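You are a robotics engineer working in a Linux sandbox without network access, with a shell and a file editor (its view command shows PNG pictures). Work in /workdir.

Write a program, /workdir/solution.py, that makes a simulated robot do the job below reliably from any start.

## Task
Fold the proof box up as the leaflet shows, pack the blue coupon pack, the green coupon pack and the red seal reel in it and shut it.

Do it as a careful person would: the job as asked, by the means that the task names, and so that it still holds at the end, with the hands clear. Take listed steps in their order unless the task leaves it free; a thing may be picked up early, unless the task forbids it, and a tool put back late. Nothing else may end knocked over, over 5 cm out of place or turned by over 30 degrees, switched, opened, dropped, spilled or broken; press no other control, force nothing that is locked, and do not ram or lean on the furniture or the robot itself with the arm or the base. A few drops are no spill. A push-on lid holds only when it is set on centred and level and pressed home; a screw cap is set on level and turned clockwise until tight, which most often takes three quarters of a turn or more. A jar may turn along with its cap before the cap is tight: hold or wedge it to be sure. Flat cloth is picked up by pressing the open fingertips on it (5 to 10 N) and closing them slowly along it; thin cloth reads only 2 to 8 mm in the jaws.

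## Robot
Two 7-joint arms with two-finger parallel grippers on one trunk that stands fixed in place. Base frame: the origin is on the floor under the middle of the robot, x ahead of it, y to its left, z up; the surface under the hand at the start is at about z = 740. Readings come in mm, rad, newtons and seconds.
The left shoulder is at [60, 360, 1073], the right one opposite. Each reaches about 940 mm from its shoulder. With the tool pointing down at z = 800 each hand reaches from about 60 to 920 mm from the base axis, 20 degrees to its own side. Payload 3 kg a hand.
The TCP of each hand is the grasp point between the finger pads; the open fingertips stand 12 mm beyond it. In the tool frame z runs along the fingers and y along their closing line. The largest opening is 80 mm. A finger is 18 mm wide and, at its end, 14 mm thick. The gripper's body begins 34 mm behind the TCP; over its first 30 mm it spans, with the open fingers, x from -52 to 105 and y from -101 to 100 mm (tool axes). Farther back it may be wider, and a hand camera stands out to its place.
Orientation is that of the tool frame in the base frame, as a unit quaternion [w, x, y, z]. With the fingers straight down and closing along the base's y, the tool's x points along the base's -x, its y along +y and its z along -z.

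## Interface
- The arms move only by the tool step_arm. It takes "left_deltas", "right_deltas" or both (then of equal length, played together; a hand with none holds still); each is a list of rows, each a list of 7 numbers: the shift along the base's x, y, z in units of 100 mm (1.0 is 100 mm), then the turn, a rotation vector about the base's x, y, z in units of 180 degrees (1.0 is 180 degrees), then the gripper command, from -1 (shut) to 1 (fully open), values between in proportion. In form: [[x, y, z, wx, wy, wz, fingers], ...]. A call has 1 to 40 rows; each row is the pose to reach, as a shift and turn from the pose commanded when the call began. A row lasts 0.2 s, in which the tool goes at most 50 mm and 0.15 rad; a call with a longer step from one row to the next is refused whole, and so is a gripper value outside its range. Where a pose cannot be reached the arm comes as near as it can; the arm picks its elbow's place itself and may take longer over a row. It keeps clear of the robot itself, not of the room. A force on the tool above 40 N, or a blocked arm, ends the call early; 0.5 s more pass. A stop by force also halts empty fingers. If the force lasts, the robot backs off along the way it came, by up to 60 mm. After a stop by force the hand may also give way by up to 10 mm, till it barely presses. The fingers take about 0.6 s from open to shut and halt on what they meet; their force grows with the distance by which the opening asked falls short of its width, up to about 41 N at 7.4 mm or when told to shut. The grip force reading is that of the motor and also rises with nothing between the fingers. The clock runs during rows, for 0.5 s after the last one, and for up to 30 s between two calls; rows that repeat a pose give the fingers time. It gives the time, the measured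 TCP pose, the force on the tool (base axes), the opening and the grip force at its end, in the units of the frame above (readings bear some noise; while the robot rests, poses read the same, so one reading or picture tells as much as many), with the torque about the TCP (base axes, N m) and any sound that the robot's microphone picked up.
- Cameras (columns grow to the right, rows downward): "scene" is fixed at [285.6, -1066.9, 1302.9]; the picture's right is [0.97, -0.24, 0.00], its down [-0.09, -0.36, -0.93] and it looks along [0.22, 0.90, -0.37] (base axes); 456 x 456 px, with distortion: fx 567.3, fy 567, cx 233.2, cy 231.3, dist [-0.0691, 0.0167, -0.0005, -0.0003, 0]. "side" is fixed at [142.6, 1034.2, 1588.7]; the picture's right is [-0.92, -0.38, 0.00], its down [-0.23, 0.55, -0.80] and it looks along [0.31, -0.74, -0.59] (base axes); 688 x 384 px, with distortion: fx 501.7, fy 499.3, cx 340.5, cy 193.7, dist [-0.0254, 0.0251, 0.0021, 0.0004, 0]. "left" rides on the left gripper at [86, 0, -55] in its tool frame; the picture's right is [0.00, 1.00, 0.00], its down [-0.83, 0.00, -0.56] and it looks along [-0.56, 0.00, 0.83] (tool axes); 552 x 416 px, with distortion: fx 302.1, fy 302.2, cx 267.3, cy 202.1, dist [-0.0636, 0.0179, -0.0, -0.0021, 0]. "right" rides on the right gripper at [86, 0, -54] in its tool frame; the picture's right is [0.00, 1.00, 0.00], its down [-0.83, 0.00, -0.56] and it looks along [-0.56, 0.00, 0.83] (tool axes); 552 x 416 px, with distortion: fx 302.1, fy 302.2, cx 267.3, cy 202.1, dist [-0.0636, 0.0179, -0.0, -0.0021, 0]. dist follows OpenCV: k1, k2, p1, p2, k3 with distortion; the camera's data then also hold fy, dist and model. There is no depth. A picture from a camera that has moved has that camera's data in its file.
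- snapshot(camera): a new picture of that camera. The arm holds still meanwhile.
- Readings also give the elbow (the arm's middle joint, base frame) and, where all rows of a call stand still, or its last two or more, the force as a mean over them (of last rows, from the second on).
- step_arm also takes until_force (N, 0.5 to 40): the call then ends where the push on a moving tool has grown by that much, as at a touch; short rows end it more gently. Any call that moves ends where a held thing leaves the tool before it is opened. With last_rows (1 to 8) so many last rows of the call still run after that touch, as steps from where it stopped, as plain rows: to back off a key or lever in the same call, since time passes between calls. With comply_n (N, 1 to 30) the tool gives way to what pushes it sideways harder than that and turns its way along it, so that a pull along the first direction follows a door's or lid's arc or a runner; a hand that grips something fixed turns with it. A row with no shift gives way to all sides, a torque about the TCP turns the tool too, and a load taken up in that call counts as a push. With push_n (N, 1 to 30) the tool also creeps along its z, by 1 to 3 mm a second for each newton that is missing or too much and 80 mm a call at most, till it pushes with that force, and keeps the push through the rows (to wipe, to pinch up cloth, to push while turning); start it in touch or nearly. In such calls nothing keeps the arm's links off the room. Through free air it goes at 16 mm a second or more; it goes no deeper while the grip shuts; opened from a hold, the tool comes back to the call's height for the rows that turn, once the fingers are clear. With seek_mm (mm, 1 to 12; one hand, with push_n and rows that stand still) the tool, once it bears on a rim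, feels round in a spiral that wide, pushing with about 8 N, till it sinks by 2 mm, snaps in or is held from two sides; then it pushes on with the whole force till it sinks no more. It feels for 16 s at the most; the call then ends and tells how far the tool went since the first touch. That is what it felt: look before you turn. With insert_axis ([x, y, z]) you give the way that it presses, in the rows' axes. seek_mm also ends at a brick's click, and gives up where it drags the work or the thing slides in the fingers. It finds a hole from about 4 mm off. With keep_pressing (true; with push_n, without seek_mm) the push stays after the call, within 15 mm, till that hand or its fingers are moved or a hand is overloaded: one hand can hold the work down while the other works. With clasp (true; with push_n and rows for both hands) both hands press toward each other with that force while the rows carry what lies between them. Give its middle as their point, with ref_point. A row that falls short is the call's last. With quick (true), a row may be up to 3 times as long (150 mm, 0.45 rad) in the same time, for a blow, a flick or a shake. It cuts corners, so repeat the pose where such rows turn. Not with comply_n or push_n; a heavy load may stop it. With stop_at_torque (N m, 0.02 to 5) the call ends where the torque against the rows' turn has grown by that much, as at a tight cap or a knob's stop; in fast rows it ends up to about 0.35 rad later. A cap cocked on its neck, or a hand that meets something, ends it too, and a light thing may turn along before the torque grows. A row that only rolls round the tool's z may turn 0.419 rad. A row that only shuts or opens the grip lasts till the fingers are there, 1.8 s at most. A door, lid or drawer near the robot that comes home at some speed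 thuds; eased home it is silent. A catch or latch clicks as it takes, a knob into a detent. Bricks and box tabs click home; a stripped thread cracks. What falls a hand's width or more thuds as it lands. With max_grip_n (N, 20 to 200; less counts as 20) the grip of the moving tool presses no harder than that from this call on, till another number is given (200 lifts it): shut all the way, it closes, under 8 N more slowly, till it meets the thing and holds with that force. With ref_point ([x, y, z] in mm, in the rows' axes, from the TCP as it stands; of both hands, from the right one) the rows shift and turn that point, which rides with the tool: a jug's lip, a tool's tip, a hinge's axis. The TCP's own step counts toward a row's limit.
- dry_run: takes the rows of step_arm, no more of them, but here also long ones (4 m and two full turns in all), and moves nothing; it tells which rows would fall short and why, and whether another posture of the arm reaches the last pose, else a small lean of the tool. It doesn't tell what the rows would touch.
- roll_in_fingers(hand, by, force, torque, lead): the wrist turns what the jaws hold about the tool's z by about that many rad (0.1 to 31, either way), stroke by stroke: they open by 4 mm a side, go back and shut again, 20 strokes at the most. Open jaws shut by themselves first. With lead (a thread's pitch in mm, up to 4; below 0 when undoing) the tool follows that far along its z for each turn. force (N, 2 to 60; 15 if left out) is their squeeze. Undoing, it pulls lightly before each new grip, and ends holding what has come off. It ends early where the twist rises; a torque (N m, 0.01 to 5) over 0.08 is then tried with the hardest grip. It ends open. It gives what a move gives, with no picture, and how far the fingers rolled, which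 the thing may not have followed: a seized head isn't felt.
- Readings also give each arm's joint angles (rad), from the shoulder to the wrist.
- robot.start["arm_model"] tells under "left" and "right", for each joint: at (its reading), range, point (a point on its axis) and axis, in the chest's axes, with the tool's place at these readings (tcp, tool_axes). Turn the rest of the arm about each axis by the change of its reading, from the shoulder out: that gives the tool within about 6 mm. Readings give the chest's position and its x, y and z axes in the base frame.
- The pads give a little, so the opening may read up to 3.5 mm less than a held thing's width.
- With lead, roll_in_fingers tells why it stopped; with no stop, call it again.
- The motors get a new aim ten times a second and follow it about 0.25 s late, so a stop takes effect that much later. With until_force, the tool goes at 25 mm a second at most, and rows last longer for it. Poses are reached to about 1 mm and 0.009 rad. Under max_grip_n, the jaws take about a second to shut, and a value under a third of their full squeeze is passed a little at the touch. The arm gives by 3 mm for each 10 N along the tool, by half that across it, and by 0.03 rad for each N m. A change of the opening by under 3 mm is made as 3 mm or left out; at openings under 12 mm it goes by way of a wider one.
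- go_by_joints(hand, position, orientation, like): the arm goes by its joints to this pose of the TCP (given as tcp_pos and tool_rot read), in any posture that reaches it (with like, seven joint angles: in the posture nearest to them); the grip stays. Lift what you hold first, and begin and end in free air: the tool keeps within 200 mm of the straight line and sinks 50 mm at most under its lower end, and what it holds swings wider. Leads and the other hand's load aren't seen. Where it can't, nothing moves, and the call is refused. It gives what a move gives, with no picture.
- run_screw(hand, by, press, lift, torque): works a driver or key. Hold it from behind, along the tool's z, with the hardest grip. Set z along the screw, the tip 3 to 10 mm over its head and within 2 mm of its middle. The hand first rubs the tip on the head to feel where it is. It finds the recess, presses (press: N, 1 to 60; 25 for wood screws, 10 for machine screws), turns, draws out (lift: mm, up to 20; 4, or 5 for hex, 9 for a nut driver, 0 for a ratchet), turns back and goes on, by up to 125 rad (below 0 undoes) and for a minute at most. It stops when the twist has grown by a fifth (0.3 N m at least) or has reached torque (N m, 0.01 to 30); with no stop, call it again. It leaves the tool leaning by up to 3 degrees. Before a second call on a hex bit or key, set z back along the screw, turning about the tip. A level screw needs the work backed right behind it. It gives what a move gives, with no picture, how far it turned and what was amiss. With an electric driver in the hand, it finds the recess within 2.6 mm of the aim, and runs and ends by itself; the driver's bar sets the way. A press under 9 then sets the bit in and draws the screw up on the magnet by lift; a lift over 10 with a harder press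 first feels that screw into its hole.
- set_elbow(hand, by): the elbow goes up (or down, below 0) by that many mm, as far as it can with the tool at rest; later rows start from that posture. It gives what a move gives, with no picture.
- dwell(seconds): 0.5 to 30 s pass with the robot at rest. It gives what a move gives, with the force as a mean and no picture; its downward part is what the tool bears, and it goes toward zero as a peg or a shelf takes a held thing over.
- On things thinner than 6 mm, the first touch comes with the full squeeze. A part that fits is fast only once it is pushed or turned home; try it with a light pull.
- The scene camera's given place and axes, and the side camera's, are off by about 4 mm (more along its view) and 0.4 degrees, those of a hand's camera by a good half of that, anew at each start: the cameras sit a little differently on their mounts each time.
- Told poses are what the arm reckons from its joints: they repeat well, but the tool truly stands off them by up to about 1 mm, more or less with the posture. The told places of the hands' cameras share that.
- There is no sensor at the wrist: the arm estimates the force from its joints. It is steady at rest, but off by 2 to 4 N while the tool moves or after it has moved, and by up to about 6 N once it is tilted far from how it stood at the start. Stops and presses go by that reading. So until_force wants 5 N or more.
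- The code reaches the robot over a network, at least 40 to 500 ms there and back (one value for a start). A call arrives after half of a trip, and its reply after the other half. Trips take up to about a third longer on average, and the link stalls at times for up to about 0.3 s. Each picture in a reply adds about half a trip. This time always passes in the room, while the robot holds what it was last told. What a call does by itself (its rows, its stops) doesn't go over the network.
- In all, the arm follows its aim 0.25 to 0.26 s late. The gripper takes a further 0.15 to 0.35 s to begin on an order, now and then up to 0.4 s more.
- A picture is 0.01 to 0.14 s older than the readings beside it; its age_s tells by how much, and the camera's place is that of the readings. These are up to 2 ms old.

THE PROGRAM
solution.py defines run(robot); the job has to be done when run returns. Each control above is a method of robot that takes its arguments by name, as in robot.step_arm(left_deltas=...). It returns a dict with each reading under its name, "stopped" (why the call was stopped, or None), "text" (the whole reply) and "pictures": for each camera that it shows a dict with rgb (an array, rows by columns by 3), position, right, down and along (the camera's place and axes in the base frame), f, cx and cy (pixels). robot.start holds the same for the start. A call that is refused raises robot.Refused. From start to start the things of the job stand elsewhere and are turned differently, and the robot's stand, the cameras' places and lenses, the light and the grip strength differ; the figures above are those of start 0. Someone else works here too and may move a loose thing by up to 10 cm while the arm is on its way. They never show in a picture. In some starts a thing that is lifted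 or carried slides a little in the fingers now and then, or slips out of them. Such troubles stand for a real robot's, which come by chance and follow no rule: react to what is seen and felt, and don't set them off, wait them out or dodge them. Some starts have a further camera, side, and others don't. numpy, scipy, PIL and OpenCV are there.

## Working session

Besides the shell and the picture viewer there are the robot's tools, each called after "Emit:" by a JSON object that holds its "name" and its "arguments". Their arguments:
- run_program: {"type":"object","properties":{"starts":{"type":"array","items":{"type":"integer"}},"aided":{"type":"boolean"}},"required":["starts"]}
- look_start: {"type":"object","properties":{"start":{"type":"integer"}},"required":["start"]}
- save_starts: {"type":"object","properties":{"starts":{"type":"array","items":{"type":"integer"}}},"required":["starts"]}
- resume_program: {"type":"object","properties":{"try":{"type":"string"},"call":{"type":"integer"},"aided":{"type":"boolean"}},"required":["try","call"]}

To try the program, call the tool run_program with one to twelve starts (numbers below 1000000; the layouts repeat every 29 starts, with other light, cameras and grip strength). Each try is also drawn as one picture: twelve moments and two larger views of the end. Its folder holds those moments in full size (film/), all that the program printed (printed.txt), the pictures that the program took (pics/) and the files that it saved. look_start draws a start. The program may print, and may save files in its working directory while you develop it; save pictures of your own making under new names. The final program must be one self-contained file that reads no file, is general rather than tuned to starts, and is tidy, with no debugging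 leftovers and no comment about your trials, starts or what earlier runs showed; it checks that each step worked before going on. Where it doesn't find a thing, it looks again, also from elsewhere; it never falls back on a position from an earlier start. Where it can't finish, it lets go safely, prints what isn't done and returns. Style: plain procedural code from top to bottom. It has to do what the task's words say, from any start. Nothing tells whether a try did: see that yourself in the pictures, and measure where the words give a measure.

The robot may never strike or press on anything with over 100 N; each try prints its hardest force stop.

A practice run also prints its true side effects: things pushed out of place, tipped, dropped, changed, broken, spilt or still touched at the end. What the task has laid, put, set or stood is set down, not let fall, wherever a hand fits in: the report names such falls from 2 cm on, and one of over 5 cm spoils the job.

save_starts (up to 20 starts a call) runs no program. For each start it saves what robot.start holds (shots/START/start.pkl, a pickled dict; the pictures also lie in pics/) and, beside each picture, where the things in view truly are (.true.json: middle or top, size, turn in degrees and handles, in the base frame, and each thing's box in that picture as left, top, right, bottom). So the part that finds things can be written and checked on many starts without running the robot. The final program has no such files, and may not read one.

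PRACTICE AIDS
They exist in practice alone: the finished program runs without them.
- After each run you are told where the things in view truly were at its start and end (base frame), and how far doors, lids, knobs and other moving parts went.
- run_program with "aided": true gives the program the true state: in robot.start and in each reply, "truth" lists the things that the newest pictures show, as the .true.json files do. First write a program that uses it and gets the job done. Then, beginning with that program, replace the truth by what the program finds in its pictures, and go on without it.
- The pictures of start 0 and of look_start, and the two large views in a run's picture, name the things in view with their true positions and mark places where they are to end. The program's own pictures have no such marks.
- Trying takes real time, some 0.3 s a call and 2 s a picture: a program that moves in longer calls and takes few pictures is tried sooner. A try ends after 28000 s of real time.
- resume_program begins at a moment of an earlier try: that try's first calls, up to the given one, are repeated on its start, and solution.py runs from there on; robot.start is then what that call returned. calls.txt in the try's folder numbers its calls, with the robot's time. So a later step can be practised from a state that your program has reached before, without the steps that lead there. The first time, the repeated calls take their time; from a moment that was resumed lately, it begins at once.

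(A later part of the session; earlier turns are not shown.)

Emit:
{"name": "run_program", "arguments": {"starts": [216,217,218,219,220,221,222,223,224,225]}}

```text
start 216: the program ran to its end; ended at 838 s after 483 calls; force stops 0; side effects: none; picture: runs/141_start216/film.png
truly, at the start (base frame, mm): proof box middle [529.0, 58.0, 741.0], turned -32.0 degrees; blue coupon pack middle [503.0, 405.0, 750.0], turned -140.0 degrees; proof box inside top [530.0, 59.0, 743.0], turned -32.0 degrees; green coupon pack middle [720.0, 444.0, 750.0], turned 40.0 degrees; red seal reel middle [553.0, -216.0, 751.0], turned 156.0 degrees; leaflet middle [860.0, -69.0, 873.0], turned -93.0 degrees; proof box right front ear middle [566.0, -99.0, 741.0], turned to -0.0 degrees (shut 90.0, open 0.0); proof box right side middle [626.0, -4.0, 741.0], turned to 0.0 degrees (shut 90.0, open 0.0); proof box left lid wing middle [557.0, 300.0, 741.0], turned to 0.0 degrees (shut 90.0, open 0.0); proof box left back ear middle [490.0, 213.0, 741.0], turned to 0.0 degrees (shut 90.0, open 0.0); proof box front wall middle [469.0, -36.0, 741.0], turned to -0.0 degrees (shut 90.0, open 0.0); proof box wall top middle [455.0, -59.0, 741.0], turned to -0.0 degrees (shut 90.0, open 0.0); proof box inner wall middle [440.0, -82.0, 741.0], turned to 0.0 degrees (shut 90.0, open 0.0); proof box right back ear middle [685.0, 89.0, 741.0], turned to 0.0 degrees (shut 90.0, open 0.0); proof box lid middle [645.0, 240.0, 741.0], turned to 0.0 degrees (shut 90.0, open 0.0); proof box lid flap middle [699.0, 326.0, 741.0], turned to 0.0 degrees (shut 90.0, open 0.0)
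truly, at the end (base frame, mm): proof box middle [515.0, -117.0, 741.0], turned -3.0 degrees; blue coupon pack middle [531.0, -74.0, 753.0], turned 178.0 degrees; proof box inside top [515.0, -115.0, 743.0], turned -3.0 degrees; green coupon pack middle [539.0, -145.0, 753.0], turned -3.0 degrees; red seal reel middle [461.0, -134.0, 754.0], turned 153.0 degrees; proof box wall top middle [511.0, -200.0, 790.0], turned to 87.9 degrees (shut 90.0, open 0.0); proof box lid middle [515.0, -110.0, 789.0], turned to 92.6 degrees (shut 90.0, open 0.0); proof box lid flap middle [511.0, -192.0, 770.0], turned to 86.9 degrees (shut 90.0, open 0.0); proof box inner wall middle [511.0, -197.0, 766.0], turned to 91.2 degrees (shut 90.0, open 0.0); proof box front wall middle [511.0, -204.0, 766.0], turned to 89.4 degrees (shut 90.0, open 0.0); proof box right front ear middle [573.0, -203.0, 766.0], turned to 89.6 degrees (shut 90.0, open 0.0); proof box right lid wing middle [602.0, -117.0, 771.0], turned to 88.7 degrees (shut 90.0, open 0.0); proof box right side middle [607.0, -121.0, 766.0], turned to 89.2 degrees (shut 90.0, open 0.0); proof box left front ear middle [448.0, -197.0, 766.0], turned to 89.6 degrees (shut 90.0, open 0.0); proof box left lid wing middle [428.0, -109.0, 771.0], turned to 88.5 degrees (shut 90.0, open 0.0); proof box left side middle [423.0, -112.0, 766.0], turned to 89.2 degrees (shut 90.0, open 0.0)
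truly, parts that move: proof box right front ear turns from 90 (shut) to 0 (open) degrees: -0 at the start, -25.6 to 141.7 on the way, 89.6 at the end; proof box right side turns from 90 (shut) to 0 (open) degrees: 0 at the start, 0 to 145.3 on the way, 89.2 at the end; proof box left lid wing turns from 90 (shut) to 0 (open) degrees: 0 at the start, 0 to 151 on the way, 88.5 at the end; proof box left back ear turns from 90 (shut) to 0 (open) degrees: 0 at the start, -23.4 to 162 on the way, 89.4 at the end; proof box front wall turns from 90 (shut) to 0 (open) degrees: -0 at the start, -0 to 92.5 on the way, 89.4 at the end; proof box wall top turns from 90 (shut) to 0 (open) degrees: -0 at the start, -0 to 97.3 on the way, 87.9 at the end; proof box inner wall turns from 90 (shut) to 0 (open) degrees: 0 at the start, 0 to 108.7 on the way, 91.2 at the end; proof box right back ear turns from 90 (shut) to 0 (open) degrees: 0 at the start, -25.6 to 163.4 on the way, 89.4 at the end
park red seal reel: the red seal reel has moved
The box is folded, packed and shut.

start 217: the program ran to its end; ended at 801 s after 447 calls; force stops 1, the hardest at 40 N; side effects: none; picture: runs/141_start217/film.png
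truly, at the start (base frame, mm): proof box middle [497.0, -33.0, 741.0], turned -29.0 degrees; blue coupon pack middle [480.0, 397.0, 750.0], turned 120.0 degrees; proof box inside top [498.0, -31.0, 743.0], turned -29.0 degrees; green coupon pack middle [646.0, 411.0, 750.0], turned -151.0 degrees; red seal reel middle [464.0, -294.0, 751.0], turned -19.0 degrees; proof box left lid wing middle [512.0, 210.0, 741.0], turned to 0.0 degrees (shut 90.0, open 0.0); proof box right front ear middle [543.0, -187.0, 741.0], turned to -0.0 degrees (shut 90.0, open 0.0); proof box lid flap middle [652.0, 244.0, 741.0], turned to 0.0 degrees (shut 90.0, open 0.0); proof box right side middle [598.0, -89.0, 741.0], turned to 0.0 degrees (shut 90.0, open 0.0); proof box lid middle [603.0, 156.0, 741.0], turned to 0.0 degrees (shut 90.0, open 0.0); proof box front wall middle [443.0, -130.0, 741.0], turned to -0.0 degrees (shut 90.0, open 0.0); proof box left back ear middle [450.0, 120.0, 741.0], turned to 0.0 degrees (shut 90.0, open 0.0); proof box wall top middle [430.0, -153.0, 741.0], turned to -0.0 degrees (shut 90.0, open 0.0); proof box inner wall middle [417.0, -177.0, 741.0], turned to 0.0 degrees (shut 90.0, open 0.0); proof box right back ear middle [652.0, 7.0, 741.0], turned to 0.0 degrees (shut 90.0, open 0.0); proof box back wall middle [551.0, 64.0, 741.0], turned to -0.0 degrees (shut 90.0, open 0.0)
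truly, at the end (base frame, mm): proof box middle [518.0, -118.0, 741.0], turned -3.0 degrees; blue coupon pack middle [533.0, -75.0, 753.0], turned 178.0 degrees; proof box inside top [518.0, -116.0, 743.0], turned -3.0 degrees; green coupon pack middle [543.0, -146.0, 753.0], turned 177.0 degrees; red seal reel middle [463.0, -134.0, 754.0], turned -25.0 degrees; proof box wall top middle [514.0, -201.0, 790.0], turned to 89.9 degrees (shut 90.0, open 0.0); proof box lid middle [518.0, -110.0, 789.0], turned to 92.7 degrees (shut 90.0, open 0.0); proof box lid flap middle [514.0, -193.0, 770.0], turned to 86.8 degrees (shut 90.0, open 0.0); proof box inner wall middle [514.0, -197.0, 766.0], turned to 89.2 degrees (shut 90.0, open 0.0); proof box front wall middle [514.0, -204.0, 766.0], turned to 89.4 degrees (shut 90.0, open 0.0); proof box right front ear middle [577.0, -204.0, 766.0], turned to 89.6 degrees (shut 90.0, open 0.0); proof box right lid wing middle [605.0, -117.0, 771.0], turned to 88.9 degrees (shut 90.0, open 0.0); proof box right side middle [610.0, -122.0, 766.0], turned to 89.3 degrees (shut 90.0, open 0.0); proof box left front ear middle [452.0, -198.0, 766.0], turned to 89.6 degrees (shut 90.0, open 0.0); proof box left lid wing middle [430.0, -110.0, 771.0], turned to 88.1 degrees (shut 90.0, open 0.0); proof box left side middle [426.0, -113.0, 766.0], turned to 89.2 degrees (shut 90.0, open 0.0)
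truly, parts that move: proof box left lid wing turns from 90 (shut) to 0 (open) degrees: 0 at the start, 0 to 150.4 on the way, 88.1 at the end; proof box right front ear turns from 90 (shut) to 0 (open) degrees: -0 at the start, -27.9 to 143.3 on the way, 89.6 at the end; proof box lid flap turns from 90 (shut) to 0 (open) degrees: 0 at the start, 0 to 119.7 on the way, 86.8 at the end; proof box right side turns from 90 (shut) to 0 (open) degrees: 0 at the start, 0 to 146.6 on the way, 89.3 at the end; proof box lid turns from 90 (shut) to 0 (open) degrees: 0 at the start, -0.1 to 92.7 on the way, 92.7 at the end; proof box front wall turns from 90 (shut) to 0 (open) degrees: -0 at the start, -0 to 91.3 on the way, 89.4 at the end; proof box left back ear turns from 90 (shut) to 0 (open) degrees: 0 at the start, -23.8 to 161.6 on the way, 89.4 at the end; proof box wall top turns from 90 (shut) to 0 (open) degrees: -0 at the start, -0 to 97.3 on the way, 89.9 at the end
The box is folded, packed and shut.

start 218: the program ran to its end; ended at 886 s after 547 calls; force stops 1, the hardest at 40 N; side effects: none; picture: runs/141_start218/film.png
truly, at the start (base frame, mm): proof box middle [541.0, -58.0, 741.0], turned 2.0 degrees; blue coupon pack middle [508.0, 329.0, 750.0], turned -37.0 degrees; proof box inside top [541.0, -57.0, 743.0], turned 2.0 degrees; green coupon pack middle [732.0, 298.0, 750.0], turned 72.0 degrees; red seal reel middle [470.0, -321.0, 751.0], turned -50.0 degrees; proof box front wall middle [546.0, -169.0, 741.0], turned to -0.0 degrees (shut 90.0, open 0.0); proof box wall top middle [547.0, -196.0, 741.0], turned to -0.0 degrees (shut 90.0, open 0.0); proof box inner wall middle [548.0, -223.0, 741.0],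 turned to 0.0 degrees (shut 90.0, open 0.0); proof box left front ear middle [430.0, -176.0, 741.0], turned to -0.0 degrees (shut 90.0, open 0.0); proof box right front ear middle [661.0, -166.0, 741.0], turned to -0.0 degrees (shut 90.0, open 0.0); proof box left side middle [425.0, -63.0, 741.0], turned to 0.0 degrees (shut 90.0, open 0.0); proof box right side middle [656.0, -53.0, 741.0], turned to 0.0 degrees (shut 90.0, open 0.0); proof box lid flap middle [527.0, 259.0, 741.0], turned to 0.0 degrees (shut 90.0, open 0.0); proof box back wall middle [536.0, 52.0, 741.0], turned to -0.0 degrees (shut 90.0, open 0.0); proof box right lid wing middle [637.0, 166.0, 741.0], turned to 0.0 degrees (shut 90.0, open 0.0); proof box left back ear middle [421.0, 47.0, 741.0], turned to 0.0 degrees (shut 90.0, open 0.0)
truly, at the end (base frame, mm): proof box middle [571.0, -98.0, 741.0], turned 0.0 degrees; blue coupon pack middle [583.0, -55.0, 753.0], turned 0.0 degrees; proof box inside top [571.0, -96.0, 743.0], turned 0.0 degrees; green coupon pack middle [597.0, -127.0, 753.0], turned 180.0 degrees; red seal reel middle [518.0, -118.0, 754.0], turned -51.0 degrees; proof box wall top middle [570.0, -181.0, 790.0], turned to 90.4 degrees (shut 90.0, open 0.0); proof box lid middle [571.0, -90.0, 790.0], turned to 92.1 degrees (shut 90.0, open 0.0); proof box lid flap middle [570.0, -173.0, 772.0], turned to 87.4 degrees (shut 90.0, open 0.0); proof box inner wall middle [570.0, -177.0, 766.0], turned to 88.8 degrees (shut 90.0, open 0.0); proof box front wall middle [570.0, -185.0, 766.0], turned to 89.4 degrees (shut 90.0, open 0.0); proof box right front ear middle [633.0, -181.0, 766.0], turned to 89.6 degrees (shut 90.0, open 0.0); proof box left front ear middle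 [508.0, -181.0, 766.0], turned to 89.6 degrees (shut 90.0, open 0.0); proof box right lid wing middle [658.0, -94.0, 772.0], turned to 89.0 degrees (shut 90.0, open 0.0); proof box right side middle [663.0, -98.0, 766.0], turned to 89.3 degrees (shut 90.0, open 0.0); proof box left lid wing middle [483.0, -93.0, 772.0], turned to 87.7 degrees (shut 90.0, open 0.0); proof box left side middle [479.0, -97.0, 766.0], turned to 89.3 degrees (shut 90.0, open 0.0)
truly, parts that move: proof box front wall turns from 90 (shut) to 0 (open) degrees: -0 at the start, -0 to 91.3 on the way, 89.4 at the end; proof box wall top turns from 90 (shut) to 0 (open) degrees: -0 at the start, -0 to 98.1 on the way, 90.4 at the end; proof box inner wall turns from 90 (shut) to 0 (open) degrees: 0 at the start, 0 to 110.3 on the way, 88.8 at the end; proof box left front ear turns from 90 (shut) to 0 (open) degrees: -0 at the start, -17.7 to 143.8 on the way, 89.6 at the end; proof box right front ear turns from 90 (shut) to 0 (open) degrees: -0 at the start, -27.9 to 146 on the way, 89.6 at the end; proof box left side turns from 90 (shut) to 0 (open) degrees: 0 at the start, 0 to 142.4 on the way, 89.3 at the end; proof box right side turns from 90 (shut) to 0 (open) degrees: 0 at the start, 0 to 146.5 on the way, 89.3 at the end; proof box lid flap turns from 90 (shut) to 0 (open) degrees: 0 at the start, 0 to 115.1 on the way, 87.4 at the end
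pack green coupon pack: the green coupon pack has moved
shut: stopped in row 2 (left hand): the force on the tool passed its limit at 40 N (the readings are from after the stop); the commanded pose is now the measured one
The box is folded, packed and shut.

start 219: the program ran to its end; ended at 810 s after 503 calls; force stops 1, the hardest at 40 N; side effects: none; picture: runs/141_start219/film.png
truly, at the start (base frame, mm): proof box middle [607.0, -224.0, 741.0], turned -13.0 degrees; blue coupon pack middle [688.0, 258.0, 750.0], turned 54.0 degrees; proof box inside top [608.0, -222.0, 743.0], turned -13.0 degrees; green coupon pack middle [484.0, 260.0, 750.0], turned 62.0 degrees; red seal reel middle [408.0, -412.0, 751.0], turned -37.0 degrees; proof box inner wall middle [571.0, -385.0, 741.0], turned to 0.0 degrees (shut 90.0, open 0.0); proof box wall top middle [577.0, -358.0, 741.0], turned to -0.0 degrees (shut 90.0, open 0.0); proof box left front ear middle [470.0, -308.0, 741.0], turned to -0.0 degrees (shut 90.0, open 0.0); proof box front wall middle [583.0, -332.0, 741.0], turned to -0.0 degrees (shut 90.0, open 0.0); proof box left lid wing middle [553.0, 14.0, 741.0], turned to 0.0 degrees (shut 90.0, open 0.0); proof box lid flap middle [678.0, 86.0, 741.0], turned to 0.0 degrees (shut 90.0, open 0.0); proof box right front ear middle [695.0, -359.0, 741.0], turned to -0.0 degrees (shut 90.0, open 0.0); proof box left side middle [495.0, -198.0, 741.0], turned to 0.0 degrees (shut 90.0, open 0.0); proof box lid middle [656.0, -13.0, 741.0], turned to 0.0 degrees (shut 90.0, open 0.0); proof box left back ear middle [519.0, -91.0, 741.0], turned to 0.0 degrees (shut 90.0, open 0.0); proof box right side middle [720.0,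 -249.0, 741.0], turned to 0.0 degrees (shut 90.0, open 0.0)
truly, at the end (base frame, mm): proof box middle [510.0, -109.0, 741.0], turned 0.0 degrees; blue coupon pack middle [527.0, -66.0, 753.0], turned 0.0 degrees; proof box inside top [510.0, -108.0, 743.0], turned 0.0 degrees; green coupon pack middle [538.0, -136.0, 753.0], turned 1.0 degrees; red seal reel middle [457.0, -127.0, 754.0], turned -37.0 degrees; proof box wall top middle [510.0, -193.0, 790.0], turned to 89.7 degrees (shut 90.0, open 0.0); proof box lid middle [510.0, -102.0, 789.0], turned to 92.7 degrees (shut 90.0, open 0.0); proof box lid flap middle [510.0, -185.0, 770.0], turned to 86.9 degrees (shut 90.0, open 0.0); proof box inner wall middle [510.0, -189.0, 766.0], turned to 89.5 degrees (shut 90.0, open 0.0); proof box front wall middle [510.0, -196.0, 766.0], turned to 89.4 degrees (shut 90.0, open 0.0); proof box right lid wing middle [597.0, -105.0, 771.0], turned to 88.7 degrees (shut 90.0, open 0.0); proof box left front ear middle [448.0, -193.0, 766.0], turned to 89.6 degrees (shut 90.0, open 0.0); proof box right side middle [602.0, -109.0, 766.0], turned to 89.2 degrees (shut 90.0, open 0.0); proof box left lid wing middle [422.0, -106.0, 771.0], turned to 87.7 degrees (shut 90.0, open 0.0); proof box left side middle [418.0, -110.0, 766.0], turned to 89.2 degrees (shut 90.0, open 0.0); proof box back wall middle [510.0, -22.0, 766.0], turned to 87.4 degrees (shut 90.0, open 0.0)
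truly, parts that move: proof box inner wall turns from 90 (shut) to 0 (open) degrees: 0 at the start, 0 to 109.3 on the way, 89.5 at the end; proof box wall top turns from 90 (shut) to 0 (open) degrees: -0 at the start, -0 to 97.5 on the way, 89.7 at the end; proof box left front ear turns from 90 (shut) to 0 (open) degrees: -0 at the start, -27 to 141.9 on the way, 89.6 at the end; proof box front wall turns from 90 (shut) to 0 (open) degrees: -0 at the start, -0 to 91.7 on the way, 89.4 at the end; proof box left lid wing turns from 90 (shut) to 0 (open) degrees: 0 at the start, 0 to 149.4 on the way, 87.7 at the end; proof box lid flap turns from 90 (shut) to 0 (open) degrees: 0 at the start, 0 to 117.4 on the way, 86.9 at the end; proof box right front ear turns from 90 (shut) to 0 (open) degrees: -0 at the start, -27.9 to 143.7 on the way, 89.6 at the end; proof box left side turns from 90 (shut) to 0 (open) degrees: 0 at the start, 0 to 145.8 on the way, 89.2 at the end
fold back wall: stopped in row 1 (right hand): the force on the tool passed its limit at 40 N (the readings are from after the stop); the commanded pose is now the measured one
pack red seal reel: the red seal reel has moved
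The box is folded, packed and shut.

start 220: the program ran to its end; ended at 894 s after 452 calls; force stops 0; side effects: none; picture: runs/141_start220/film.png
truly, at the start (base frame, mm): proof box middle [546.0, -36.0, 741.0], turned 39.0 degrees; blue coupon pack middle [479.0, 384.0, 750.0], turned -60.0 degrees; proof box inside top [545.0, -34.0, 743.0], turned 39.0 degrees; green coupon pack middle [701.0, 464.0, 750.0], turned 48.0 degrees; red seal reel middle [600.0, -280.0, 751.0], turned 174.0 degrees; proof box right lid wing middle [491.0, 201.0, 741.0], turned to 0.0 degrees (shut 90.0, open 0.0); proof box inner wall middle [649.0, -164.0, 741.0], turned to -0.0 degrees (shut 90.0, open 0.0); proof box wall top middle [633.0, -143.0, 741.0], turned to -0.0 degrees (shut 90.0, open 0.0); proof box lid flap middle [347.0, 212.0, 741.0], turned to 0.0 degrees (shut 90.0, open 0.0); proof box front wall middle [615.0, -122.0, 741.0], turned to -0.0 degrees (shut 90.0, open 0.0); proof box lid middle [410.0, 133.0, 741.0], turned to -0.0 degrees (shut 90.0, open 0.0); proof box right back ear middle [567.0, 123.0, 741.0], turned to 0.0 degrees (shut 90.0, open 0.0); proof box left front ear middle [526.0, -196.0, 741.0], turned to -0.0 degrees (shut 90.0, open 0.0); proof box right front ear middle [706.0, -51.0, 741.0], turned to -0.0 degrees (shut 90.0, open 0.0); proof box back wall middle [476.0, 51.0, 741.0], turned to -0.0 degrees (shut 90.0, open 0.0); leaflet middle [903.0, -27.0, 873.0], turned -89.0 degrees
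truly, at the end (base frame, mm): proof box middle [569.0, -117.0, 741.0], turned 2.0 degrees; blue coupon pack middle [584.0, -74.0, 753.0], turned 2.0 degrees; proof box inside top [569.0, -115.0, 743.0], turned 2.0 degrees; green coupon pack middle [598.0, -144.0, 753.0], turned 2.0 degrees; red seal reel middle [517.0, -138.0, 754.0], turned 176.0 degrees; proof box wall top middle [572.0, -200.0, 790.0], turned to 86.8 degrees (shut 90.0, open 0.0); proof box lid middle [569.0, -110.0, 790.0], turned to 92.6 degrees (shut 90.0, open 0.0); proof box lid flap middle [572.0, -192.0, 770.0], turned to 87.0 degrees (shut 90.0, open 0.0); proof box inner wall middle [572.0, -196.0, 766.0], turned to 92.4 degrees (shut 90.0, open 0.0); proof box front wall middle [572.0, -204.0, 766.0], turned to 89.4 degrees (shut 90.0, open 0.0); proof box right front ear middle [635.0, -198.0, 766.0], turned to 89.6 degrees (shut 90.0, open 0.0); proof box left front ear middle [510.0, -202.0, 766.0], turned to 89.6 degrees (shut 90.0, open 0.0); proof box right lid wing middle [656.0, -109.0, 771.0], turned to 89.3 degrees (shut 90.0, open 0.0); proof box right side middle [661.0, -113.0, 766.0], turned to 89.2 degrees (shut 90.0, open 0.0); proof box left lid wing middle [482.0, -116.0, 771.0], turned to 89.0 degrees (shut 90.0, open 0.0); proof box left side middle [477.0, -120.0, 766.0], turned to 89.2 degrees (shut 90.0, open 0.0)
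truly, parts that move: proof box right lid wing turns from 90 (shut) to 0 (open) degrees: 0 at the start, 0 to 152.2 on the way, 89.3 at the end; proof box inner wall turns from 90 (shut) to 0 (open) degrees: -0 at the start, -0 to 108.7 on the way, 92.4 at the end; proof box wall top turns from 90 (shut) to 0 (open) degrees: -0 at the start, -0 to 97.1 on the way, 86.8 at the end; proof box lid flap turns from 90 (shut) to 0 (open) degrees: 0 at the start, 0 to 117.1 on the way, 87 at the end; proof box front wall turns from 90 (shut) to 0 (open) degrees: -0 at the start, -0 to 91.2 on the way, 89.4 at the end; proof box lid turns from 90 (shut) to 0 (open) degrees: -0 at the start, -0.1 to 92.6 on the way, 92.6 at the end; proof box right back ear turns from 90 (shut) to 0 (open) degrees: 0 at the start, -25.7 to 159.8 on the way, 89.4 at the end; proof box left front ear turns from 90 (shut) to 0 (open) degrees: -0 at the start, -22.8 to 144.2 on the way, 89.6 at the end
The box is folded, packed and shut.

start 221: the program ran to its end; ended at 872 s after 499 calls; force stops 0; side effects: none; picture: runs/141_start221/film.png
truly, at the start (base frame, mm): proof box middle [629.0, -157.0, 741.0], turned -7.0 degrees; blue coupon pack middle [672.0, 329.0, 750.0], turned -96.0 degrees; proof box inside top [629.0, -155.0, 743.0], turned -7.0 degrees; green coupon pack middle [772.0, 292.0, 750.0], turned -128.0 degrees; red seal reel middle [763.0, -362.0, 751.0], turned -142.0 degrees; proof box front wall middle [615.0, -266.0, 741.0], turned to -0.0 degrees (shut 90.0, open 0.0); proof box wall top middle [611.0, -294.0, 741.0], turned to -0.0 degrees (shut 90.0, open 0.0); proof box left side middle [514.0, -142.0, 741.0], turned to 0.0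 degrees (shut 90.0, open 0.0); proof box left front ear middle [500.0, -253.0, 741.0], turned to -0.0 degrees (shut 90.0, open 0.0); proof box inner wall middle [608.0, -320.0, 741.0], turned to 0.0 degrees (shut 90.0, open 0.0); proof box right side middle [744.0, -171.0, 741.0], turned to 0.0 degrees (shut 90.0, open 0.0); proof box right front ear middle [729.0, -283.0, 741.0], turned to -0.0 degrees (shut 90.0, open 0.0); proof box back wall middle [643.0, -47.0, 741.0], turned to -0.0 degrees (shut 90.0, open 0.0); proof box left back ear middle [528.0, -32.0, 741.0], turned to 0.0 degrees (shut 90.0, open 0.0); proof box lid flap middle [670.0, 158.0, 741.0], turned to 0.0 degrees (shut 90.0, open 0.0); proof box right back ear middle [757.0, -62.0, 741.0], turned to 0.0 degrees (shut 90.0, open 0.0)
truly, at the end (base frame, mm): proof box middle [575.0, -109.0, 741.0], turned 1.0 degrees; blue coupon pack middle [588.0, -65.0, 753.0], turned 1.0 degrees; proof box inside top [575.0, -107.0, 743.0], turned 1.0 degrees; green coupon pack middle [603.0, -135.0, 753.0], turned -179.0 degrees; red seal reel middle [521.0, -128.0, 754.0], turned -143.0 degrees; proof box wall top middle [576.0, -192.0, 790.0], turned to 88.0 degrees (shut 90.0, open 0.0); proof box lid middle [575.0, -101.0, 789.0], turned to 92.6 degrees (shut 90.0, open 0.0); proof box lid flap middle [576.0, -184.0, 770.0], turned to 87.0 degrees (shut 90.0, open 0.0); proof box inner wall middle [576.0, -188.0, 766.0], turned to 91.1 degrees (shut 90.0, open 0.0); proof box front wall middle [576.0, -195.0, 766.0], turned to 89.4 degrees (shut 90.0, open 0.0); proof box right front ear middle [639.0, -191.0, 766.0], turned to 89.6 degrees (shut 90.0, open 0.0); proof box left front ear middle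 [514.0, -193.0, 766.0], turned to 89.6 degrees (shut 90.0, open 0.0); proof box right lid wing middle [662.0, -103.0, 771.0], turned to 89.2 degrees (shut 90.0, open 0.0); proof box right side middle [667.0, -107.0, 766.0], turned to 89.2 degrees (shut 90.0, open 0.0); proof box left lid wing middle [487.0, -106.0, 771.0], turned to 87.9 degrees (shut 90.0, open 0.0); proof box left side middle [483.0, -110.0, 766.0], turned to 89.2 degrees (shut 90.0, open 0.0)
truly, parts that move: proof box front wall turns from 90 (shut) to 0 (open) degrees: -0 at the start, -0 to 91.6 on the way, 89.4 at the end; proof box wall top turns from 90 (shut) to 0 (open) degrees: -0 at the start, -0 to 97.4 on the way, 88 at the end; proof box left side turns from 90 (shut) to 0 (open) degrees: 0 at the start, 0 to 142.2 on the way, 89.2 at the end; proof box left front ear turns from 90 (shut) to 0 (open) degrees: -0 at the start, -17.1 to 143.9 on the way, 89.6 at the end; proof box inner wall turns from 90 (shut) to 0 (open) degrees: 0 at the start, 0 to 110.1 on the way, 91.1 at the end; proof box right side turns from 90 (shut) to 0 (open) degrees: 0 at the start, 0 to 146.5 on the way, 89.2 at the end; proof box right front ear turns from 90 (shut) to 0 (open) degrees: -0 at the start, -27.9 to 144.4 on the way, 89.6 at the end; proof box back wall turns from 90 (shut) to 0 (open) degrees: -0 at the start, -0.6 to 90.6 on the way, 87.3 at the end
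The box is folded, packed and shut.

start 222: the program ran to its end; ended at 813 s after 465 calls; force stops 0; side effects: none; picture: runs/141_start222/film.png
truly, at the start (base frame, mm): proof box middle [505.0, -220.0, 741.0], turned -15.0 degrees; blue coupon pack middle [445.0, 232.0, 750.0], turned -139.0 degrees; proof box inside top [505.0, -218.0, 743.0], turned -15.0 degrees; green coupon pack middle [603.0, 237.0, 750.0], turned -89.0 degrees; red seal reel middle [636.0, -512.0, 751.0], turned -44.0 degrees; proof box wall top middle [468.0, -353.0, 741.0], turned to -0.0 degrees (shut 90.0, open 0.0); proof box inner wall middle [461.0, -379.0, 741.0], turned to 0.0 degrees (shut 90.0, open 0.0); proof box front wall middle [475.0, -327.0, 741.0], turned to -0.0 degrees (shut 90.0, open 0.0); proof box lid flap middle [589.0, 86.0, 741.0], turned to 0.0 degrees (shut 90.0, open 0.0); proof box left front ear middle [363.0, -297.0, 741.0], turned to -0.0 degrees (shut 90.0, open 0.0); proof box lid middle [562.0, -11.0, 741.0], turned to 0.0 degrees (shut 90.0, open 0.0); proof box left side middle [393.0, -189.0, 741.0], turned to 0.0 degrees (shut 90.0, open 0.0); proof box right front ear middle [586.0, -359.0, 741.0], turned to -0.0 degrees (shut 90.0, open 0.0); proof box right lid wing middle [665.0, -37.0, 741.0], turned to 0.0 degrees (shut 90.0, open 0.0); leaflet middle [836.0, -39.0, 873.0], turned -93.0 degrees; proof box left lid wing middle [461.0, 20.0, 741.0], turned to 0.0 degrees (shut 90.0, open 0.0)
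truly, at the end (base frame, mm): proof box middle [514.0, -111.0, 741.0], turned -1.0 degrees; blue coupon pack middle [529.0, -69.0, 753.0], turned 178.0 degrees; proof box inside top [514.0, -110.0, 743.0], turned -1.0 degrees; green coupon pack middle [536.0, -139.0, 753.0], turned -1.0 degrees; red seal reel middle [460.0, -127.0, 754.0], turned -45.0 degrees; proof box wall top middle [512.0, -195.0, 790.0], turned to 87.7 degrees (shut 90.0, open 0.0); proof box lid middle [514.0, -104.0, 790.0], turned to 92.6 degrees (shut 90.0, open 0.0); proof box lid flap middle [512.0, -187.0, 770.0], turned to 87.0 degrees (shut 90.0, open 0.0); proof box inner wall middle [512.0, -191.0, 766.0], turned to 91.5 degrees (shut 90.0, open 0.0); proof box front wall middle [512.0, -198.0, 766.0], turned to 89.4 degrees (shut 90.0, open 0.0); proof box right front ear middle [574.0, -196.0, 766.0], turned to 89.6 degrees (shut 90.0, open 0.0); proof box right lid wing middle [601.0, -110.0, 771.0], turned to 88.7 degrees (shut 90.0, open 0.0); proof box left front ear middle [449.0, -193.0, 766.0], turned to 89.6 degrees (shut 90.0, open 0.0); proof box right side middle [605.0, -114.0, 766.0], turned to 89.2 degrees (shut 90.0, open 0.0); proof box left lid wing middle [426.0, -105.0, 771.0], turned to 88.4 degrees (shut 90.0, open 0.0); proof box left side middle [422.0, -109.0, 766.0], turned to 89.2 degrees (shut 90.0, open 0.0)
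truly, parts that move: proof box wall top turns from 90 (shut) to 0 (open) degrees: -0 at the start, -0 to 97.4 on the way, 87.7 at the end; proof box inner wall turns from 90 (shut) to 0 (open) degrees: 0 at the start, 0 to 108.1 on the way, 91.5 at the end; proof box front wall turns from 90 (shut) to 0 (open) degrees: -0 at the start, -0 to 91.4 on the way, 89.4 at the end; proof box lid flap turns from 90 (shut) to 0 (open) degrees: 0 at the start, 0 to 118.4 on the way, 87 at the end; proof box left front ear turns from 90 (shut) to 0 (open) degrees: -0 at the start, -13.2 to 144.8 on the way, 89.6 at the end; proof box lid turns from 90 (shut) to 0 (open) degrees: 0 at the start, -0.1 to 92.6 on the way, 92.6 at the end; proof box left side turns from 90 (shut) to 0 (open) degrees: 0 at the start, 0 to 140.8 on the way, 89.2 at the end; proof box right front ear turns from 90 (shut) to 0 (open) degrees: -0 at the start, -27.9 to 144.8 on the way, 89.6 at the end
The box is folded, packed and shut.

start 223: the program ran to its end; ended at 789 s after 488 calls; force stops 1, the hardest at 40 N; side effects: none; picture: runs/141_start223/film.png
truly, at the start (base frame, mm): proof box middle [483.0, -173.0, 741.0], turned 23.0 degrees; blue coupon pack middle [548.0, 260.0, 750.0], turned 55.0 degrees; proof box inside top [483.0, -171.0, 743.0], turned 23.0 degrees; green coupon pack middle [411.0, 228.0, 750.0], turned -104.0 degrees; red seal reel middle [375.0, -402.0, 751.0], turned 28.0 degrees; proof box inner wall middle [549.0, -324.0, 741.0], turned to 0.0 degrees (shut 90.0, open 0.0); proof box wall top middle [538.0, -300.0, 741.0], turned to -0.0 degrees (shut 90.0, open 0.0); proof box front wall middle [527.0, -274.0, 741.0], turned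 to -0.0 degrees (shut 90.0, open 0.0); proof box right front ear middle [634.0, -230.0, 741.0], turned to -0.0 degrees (shut 90.0, open 0.0); leaflet middle [787.0, -212.0, 873.0], turned -83.0 degrees; proof box left front ear middle [422.0, -322.0, 741.0], turned to -0.0 degrees (shut 90.0, open 0.0); proof box right side middle [590.0, -127.0, 741.0], turned to 0.0 degrees (shut 90.0, open 0.0); proof box right lid wing middle [493.0, 71.0, 741.0], turned to 0.0 degrees (shut 90.0, open 0.0); proof box left side middle [377.0, -219.0, 741.0], turned to 0.0 degrees (shut 90.0, open 0.0); proof box right back ear middle [546.0, -26.0, 741.0], turned to 0.0 degrees (shut 90.0, open 0.0); proof box back wall middle [440.0, -71.0, 741.0], turned to -0.0 degrees (shut 90.0, open 0.0)
truly, at the end (base frame, mm): proof box middle [485.0, -114.0, 741.0], turned 1.0 degrees; blue coupon pack middle [499.0, -70.0, 753.0], turned 1.0 degrees; proof box inside top [485.0, -113.0, 743.0], turned 1.0 degrees; green coupon pack middle [513.0, -139.0, 753.0], turned 1.0 degrees; red seal reel middle [431.0, -132.0, 754.0], turned 24.0 degrees; proof box wall top middle [486.0, -198.0, 789.0], turned to 91.2 degrees (shut 90.0, open 0.0); proof box lid middle [485.0, -107.0, 789.0], turned to 92.8 degrees (shut 90.0, open 0.0); proof box lid flap middle [486.0, -189.0, 770.0], turned to 86.8 degrees (shut 90.0, open 0.0); proof box inner wall middle [486.0, -194.0, 766.0], turned to 87.9 degrees (shut 90.0, open 0.0); proof box front wall middle [486.0, -201.0, 766.0], turned to 89.4 degrees (shut 90.0, open 0.0); proof box right front ear middle [549.0, -197.0, 766.0], turned to 89.6 degrees (shut 90.0, open 0.0); proof box right lid wing middle [572.0, -109.0, 771.0], turned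 to 89.0 degrees (shut 90.0, open 0.0); proof box left front ear middle [424.0, -199.0, 766.0], turned to 89.6 degrees (shut 90.0, open 0.0); proof box right side middle [577.0, -113.0, 766.0], turned to 89.4 degrees (shut 90.0, open 0.0); proof box left lid wing middle [397.0, -112.0, 771.0], turned to 88.3 degrees (shut 90.0, open 0.0); proof box left side middle [393.0, -116.0, 766.0], turned to 89.4 degrees (shut 90.0, open 0.0)
truly, parts that move: proof box inner wall turns from 90 (shut) to 0 (open) degrees: 0 at the start, 0 to 107.8 on the way, 87.9 at the end; proof box wall top turns from 90 (shut) to 0 (open) degrees: -0 at the start, -0 to 97.4 on the way, 91.2 at the end; proof box front wall turns from 90 (shut) to 0 (open) degrees: -0 at the start, -0 to 91.3 on the way, 89.4 at the end; proof box right front ear turns from 90 (shut) to 0 (open) degrees: -0 at the start, -27.9 to 144.5 on the way, 89.6 at the end; proof box left front ear turns from 90 (shut) to 0 (open) degrees: -0 at the start, -21 to 146.4 on the way, 89.6 at the end; proof box right side turns from 90 (shut) to 0 (open) degrees: 0 at the start, 0 to 146.5 on the way, 89.4 at the end; proof box right lid wing turns from 90 (shut) to 0 (open) degrees: 0 at the start, 0 to 152.5 on the way, 89 at the end; proof box left side turns from 90 (shut) to 0 (open) degrees: 0 at the start, 0 to 143.6 on the way, 89.4 at the end
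The box is folded, packed and shut.

start 224: the program ran to its end; ended at 778 s after 478 calls; force stops 0; side effects: none; picture: runs/141_start224/film.png
truly, at the start (base frame, mm): proof box middle [426.0, -175.0, 741.0], turned -9.0 degrees; blue coupon pack middle [400.0, 258.0, 750.0], turned -104.0 degrees; proof box inside top [427.0, -173.0, 743.0], turned -9.0 degrees; green coupon pack middle [611.0, 285.0, 750.0], turned 125.0 degrees; red seal reel middle [553.0, -418.0, 751.0], turned -169.0 degrees; proof box right lid wing middle [564.0, 27.0, 741.0], turned to 0.0 degrees (shut 90.0, open 0.0); proof box lid flap middle [474.0, 139.0, 741.0], turned to 0.0 degrees (shut 90.0, open 0.0); proof box lid middle [459.0, 39.0, 741.0], turned to 0.0 degrees (shut 90.0, open 0.0); proof box right front ear middle [524.0, -303.0, 741.0], turned to -0.0 degrees (shut 90.0, open 0.0); proof box inner wall middle [402.0, -338.0, 741.0], turned to 0.0 degrees (shut 90.0, open 0.0); proof box right back ear middle [557.0, -83.0, 741.0], turned to 0.0 degrees (shut 90.0, open 0.0); proof box wall top middle [406.0, -311.0, 741.0], turned to -0.0 degrees (shut 90.0, open 0.0); leaflet middle [821.0, -67.0, 873.0], turned -87.0 degrees; proof box front wall middle [410.0, -284.0, 741.0], turned to -0.0 degrees (shut 90.0, open 0.0); proof box right side middle [541.0, -192.0, 741.0], turned to 0.0 degrees (shut 90.0, open 0.0); proof box back wall middle [443.0, -65.0, 741.0], turned to -0.0 degrees (shut 90.0, open 0.0)
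truly, at the end (base frame, mm): proof box middle [507.0, -113.0, 741.0], turned -2.0 degrees; blue coupon pack middle [520.0, -73.0, 753.0], turned -2.0 degrees; proof box inside top [507.0, -112.0, 743.0], turned -2.0 degrees; green coupon pack middle [531.0, -142.0, 753.0], turned 178.0 degrees; red seal reel middle [453.0, -130.0, 754.0], turned -170.0 degrees; proof box wall top middle [504.0, -197.0, 790.0], turned to 87.9 degrees (shut 90.0, open 0.0); proof box lid middle [507.0, -106.0, 789.0], turned to 92.6 degrees (shut 90.0, open 0.0); proof box lid flap middle [504.0, -189.0, 770.0], turned to 87.0 degrees (shut 90.0, open 0.0); proof box inner wall middle [504.0, -193.0, 766.0], turned to 91.2 degrees (shut 90.0, open 0.0); proof box front wall middle [504.0, -200.0, 766.0], turned to 89.4 degrees (shut 90.0, open 0.0); proof box right front ear middle [566.0, -199.0, 766.0], turned to 89.6 degrees (shut 90.0, open 0.0); proof box right lid wing middle [594.0, -112.0, 771.0], turned to 88.7 degrees (shut 90.0, open 0.0); proof box right side middle [598.0, -116.0, 766.0], turned to 89.2 degrees (shut 90.0, open 0.0); proof box left front ear middle [441.0, -195.0, 766.0], turned to 89.6 degrees (shut 90.0, open 0.0); proof box left lid wing middle [419.0, -107.0, 771.0], turned to 88.4 degrees (shut 90.0, open 0.0); proof box left side middle [415.0, -110.0, 766.0], turned to 89.2 degrees (shut 90.0, open 0.0)
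truly, parts that move: proof box right lid wing turns from 90 (shut) to 0 (open) degrees: 0 at the start, 0 to 152 on the way, 88.7 at the end; proof box lid flap turns from 90 (shut) to 0 (open) degrees: 0 at the start, 0 to 120.8 on the way, 87 at the end; proof box lid turns from 90 (shut) to 0 (open) degrees: 0 at the start, -0.2 to 92.6 on the way, 92.6 at the end; proof box right front ear turns from 90 (shut) to 0 (open) degrees: -0 at the start, -26.9 to 143.2 on the way, 89.6 at the end; proof box inner wall turns from 90 (shut) to 0 (open) degrees: 0 at the start, 0 to 108.3 on the way, 91.2 at the end; proof box right back ear turns from 90 (shut) to 0 (open) degrees: 0 at the start, -26.8 to 161.7 on the way, 89.4 at the end; proof box wall top turns from 90 (shut) to 0 (open) degrees: -0 at the start, -0 to 97.3 on the way, 87.9 at the end; proof box front wall turns from 90 (shut) to 0 (open) degrees: -0 at the start, -0 to 92.5 on the way, 89.4 at the end
pack blue coupon pack: the blue coupon pack has moved
The box is folded, packed and shut.

start 225: the program ran to its end; ended at 814 s after 460 calls; force stops 0; side effects: none; picture: runs/141_start225/film.png
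truly, at the start (base frame, mm): proof box middle [510.0, -61.0, 741.0], turned 1.0 degrees; blue coupon pack middle [429.0, 335.0, 750.0], turned 130.0 degrees; proof box inside top [510.0, -59.0, 743.0], turned 1.0 degrees; green coupon pack middle [721.0, 280.0, 750.0], turned 160.0 degrees; red seal reel middle [462.0, -420.0, 751.0], turned 150.0 degrees; proof box right lid wing middle [613.0, 160.0, 741.0], turned to 0.0 degrees (shut 90.0, open 0.0); proof box lid flap middle [506.0, 257.0, 741.0], turned to 0.0 degrees (shut 90.0, open 0.0); leaflet middle [796.0, -173.0, 873.0], turned -97.0 degrees; proof box right front ear middle [627.0, -172.0, 741.0], turned to -0.0 degrees (shut 90.0, open 0.0); proof box lid middle [507.0, 156.0, 741.0], turned to 0.0 degrees (shut 90.0, open 0.0); proof box inner wall middle [512.0, -226.0, 741.0], turned to 0.0 degrees (shut 90.0, open 0.0); proof box wall top middle [512.0, -199.0, 741.0], turned to -0.0 degrees (shut 90.0, open 0.0); proof box front wall middle [511.0, -171.0, 741.0], turned to -0.0 degrees (shut 90.0, open 0.0); proof box right back ear middle [624.0, 51.0, 741.0], turned to 0.0 degrees (shut 90.0, open 0.0); proof box right side middle [626.0, -59.0, 741.0], turned to 0.0 degrees (shut 90.0, open 0.0); proof box back wall middle [509.0, 50.0, 741.0], turned to -0.0 degrees (shut 90.0, open 0.0)
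truly, at the end (base frame, mm): proof box middle [503.0, -110.0, 741.0], turned 0.0 degrees; blue coupon pack middle [518.0, -69.0, 753.0], turned -180.0 degrees; proof box inside top [503.0, -108.0, 743.0], turned 0.0 degrees; green coupon pack middle [531.0, -138.0, 753.0], turned 179.0 degrees; red seal reel middle [449.0, -129.0, 754.0], turned 152.0 degrees; proof box wall top middle [503.0, -193.0, 790.0], turned to 88.5 degrees (shut 90.0, open 0.0); proof box lid middle [503.0, -103.0, 790.0], turned to 92.6 degrees (shut 90.0, open 0.0); proof box lid flap middle [503.0, -185.0, 770.0], turned to 87.0 degrees (shut 90.0, open 0.0); proof box inner wall middle [503.0, -189.0, 766.0], turned to 90.7 degrees (shut 90.0, open 0.0); proof box front wall middle [503.0, -197.0, 766.0], turned to 89.4 degrees (shut 90.0, open 0.0); proof box right front ear middle [566.0, -193.0, 766.0], turned to 89.6 degrees (shut 90.0, open 0.0); proof box right lid wing middle [590.0, -105.0, 771.0], turned to 89.1 degrees (shut 90.0, open 0.0); proof box left front ear middle [440.0, -193.0, 766.0], turned to 89.6 degrees (shut 90.0, open 0.0); proof box right side middle [594.0, -109.0, 766.0], turned to 89.2 degrees (shut 90.0, open 0.0); proof box left lid wing middle [415.0, -106.0, 771.0], turned to 89.2 degrees (shut 90.0, open 0.0); proof box left side middle [411.0, -110.0, 766.0], turned to 89.2 degrees (shut 90.0, open 0.0)
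truly, parts that move: proof box right lid wing turns from 90 (shut) to 0 (open) degrees: 0 at the start, 0 to 151.8 on the way, 89.1 at the end; proof box lid flap turns from 90 (shut) to 0 (open) degrees: 0 at the start, 0 to 118.2 on the way, 87 at the end; proof box right front ear turns from 90 (shut) to 0 (open) degrees: -0 at the start, -22.8 to 143 on the way, 89.6 at the end; proof box lid turns from 90 (shut) to 0 (open) degrees: 0 at the start, -0.1 to 92.7 on the way, 92.6 at the end; proof box inner wall turns from 90 (shut) to 0 (open) degrees: 0 at the start, 0 to 109.1 on the way, 90.7 at the end; proof box wall top turns from 90 (shut) to 0 (open) degrees: -0 at the start, -0 to 97.2 on the way, 88.5 at the end; proof box front wall turns from 90 (shut) to 0 (open) degrees: -0 at the start, -0 to 91.7 on the way, 89.4 at the end; proof box right back ear turns from 90 (shut) to 0 (open) degrees: 0 at the start, -22.7 to 163.5 on the way, 89.4 at the end
The box is folded, packed and shut.
```

```bash
cd /workdir; cmp solution.py final_v3.py && echo same; wc -l solution.py; ls runs | tail -15; ls runs/141_start225 runs/141_start225/film; cat dev/m.py
```

```text
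same
1541 solution.py
140_start202
140_start204
140_start207
140_start211
140_start212
141_start216
141_start217
141_start218
141_start219
141_start220
141_start221
141_start222
141_start223
141_start224
141_start225
runs/141_start225:
calls.txt
film
film.png
pics
printed.txt
solution.py

runs/141_start225/film:
00_0s.png
01_36s.png
02_60s.png
03_100s.png
04_153s.png
05_191s.png
06_268s.png
07_335s.png
08_465s.png
09_643s.png
10_715s.png
11_814s.png
import sys,glob,cv2,numpy as np,os
# usage: m.py cols scale spec...   spec = RUN[_start]:idx,a-b,...
cols=int(sys.argv[1]); sc=float(sys.argv[2]); fs=[]
for spec in sys.argv[3:]:
    r,idx=spec.split(':')
    if r=='last': ds=sorted(glob.glob('runs/*'))[-1:]
    elif '_' in r: a,b=r.split('_'); ds=glob.glob(f'runs/{int(a):03d}_start{b}')
    else: ds=sorted(glob.glob(f'runs/{int(r):03d}_*'))
    for d in ds:
        allf=sorted((f for f in glob.glob(d+'/pics/*.png') if not os.path.basename(f).startswith('000')),key=lambda f:int(os.path.basename(f).split('_')[0]))
        for a in idx.split(','):
            if a[0]=='c': fs+=glob.glob(d+f'/pics/{int(a[1:]):03d}_*.png')
            elif a[0]=='f': fs.append(sorted(glob.glob(d+'/film/*'))[int(a[1:])])
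            elif '..' in a: i,j=a.split('..'); fs+=allf[int(i) if i else None:int(j) if j else None]
            else: fs.append(allf[int(a)])
ims=[]
for f in fs:
    im=cv2.imread(f)
    if '_left' in f or '_right' in f: im=im[::-1,::-1]
    im=np.clip(im*min(2.0,125/max(1,np.median(im))),0,255).astype(np.uint8)
    im=cv2.resize(im,None,fx=sc,fy=sc,interpolation=cv2.INTER_CUBIC if sc>1 else cv2.INTER_AREA)
    cv2.putText(im,f.split('/')[1].split('start')[1]+':'+os.path.basename(f)[:-4],(4,16),0,0.5,(0,255,255),2); ims.append(im)
H=max(i.shape[0] for i in ims); Wd=max(i.shape[1] for i in ims)
rows=(len(ims)+cols-1)//cols
o=np.zeros((rows*H,cols*Wd,3),np.uint8)
for k,i in enumerate(ims): o[k//cols*H:k//cols*H+i.shape[0],k%cols*Wd:k%cols*Wd+i.shape[1]]=i
cv2.imwrite('dev/a.png',o); print(o.shape,len(ims))
```

View /workdir/runs/141_start225/film.png

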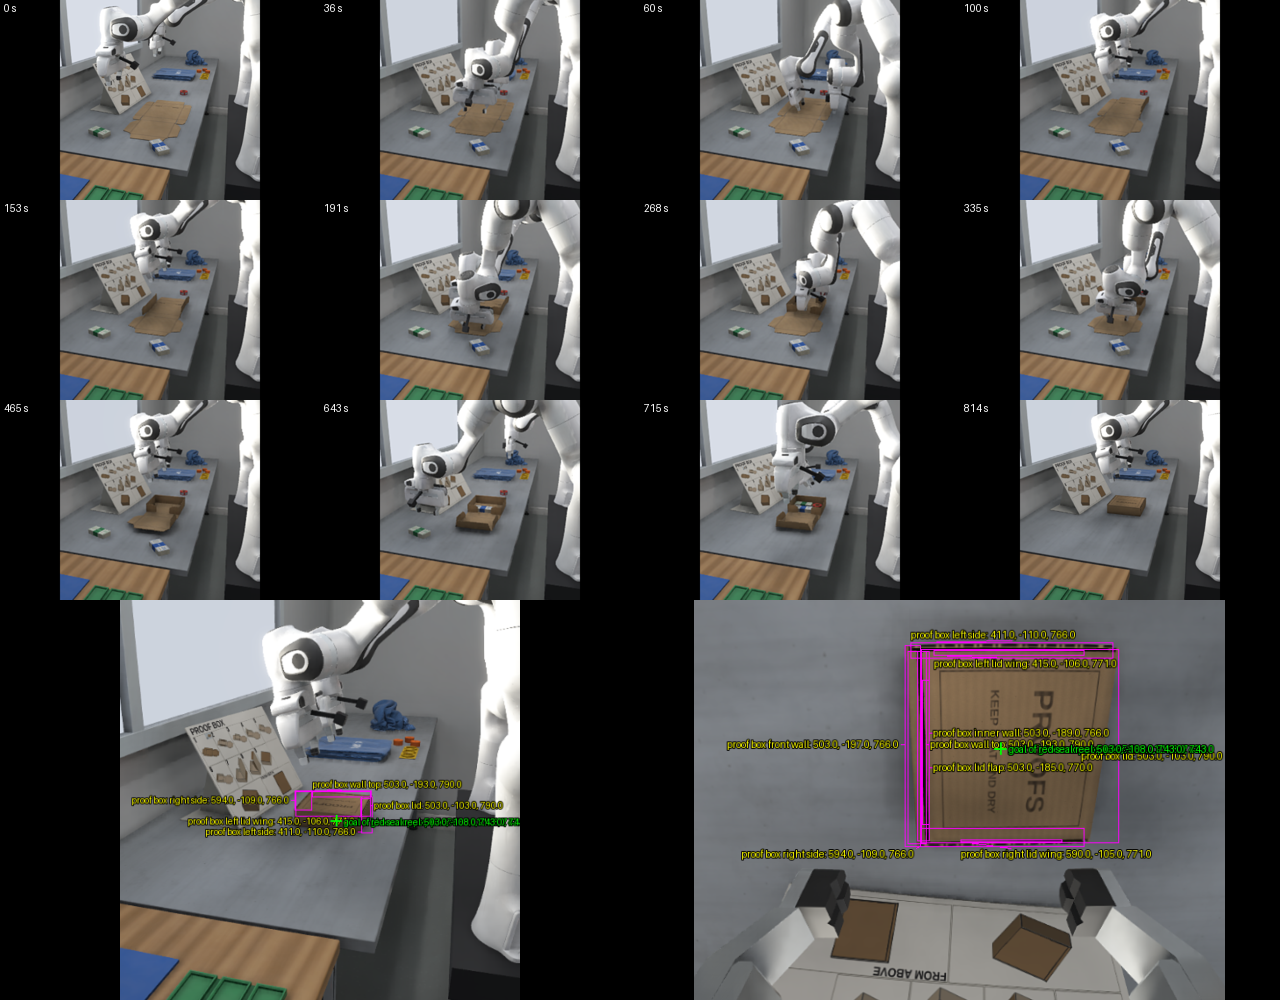

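```bash
cd /workdir; python3 dev/m.py 6 0.55 141:f0,f11
```

```text
(880, 2112, 3) 20
```

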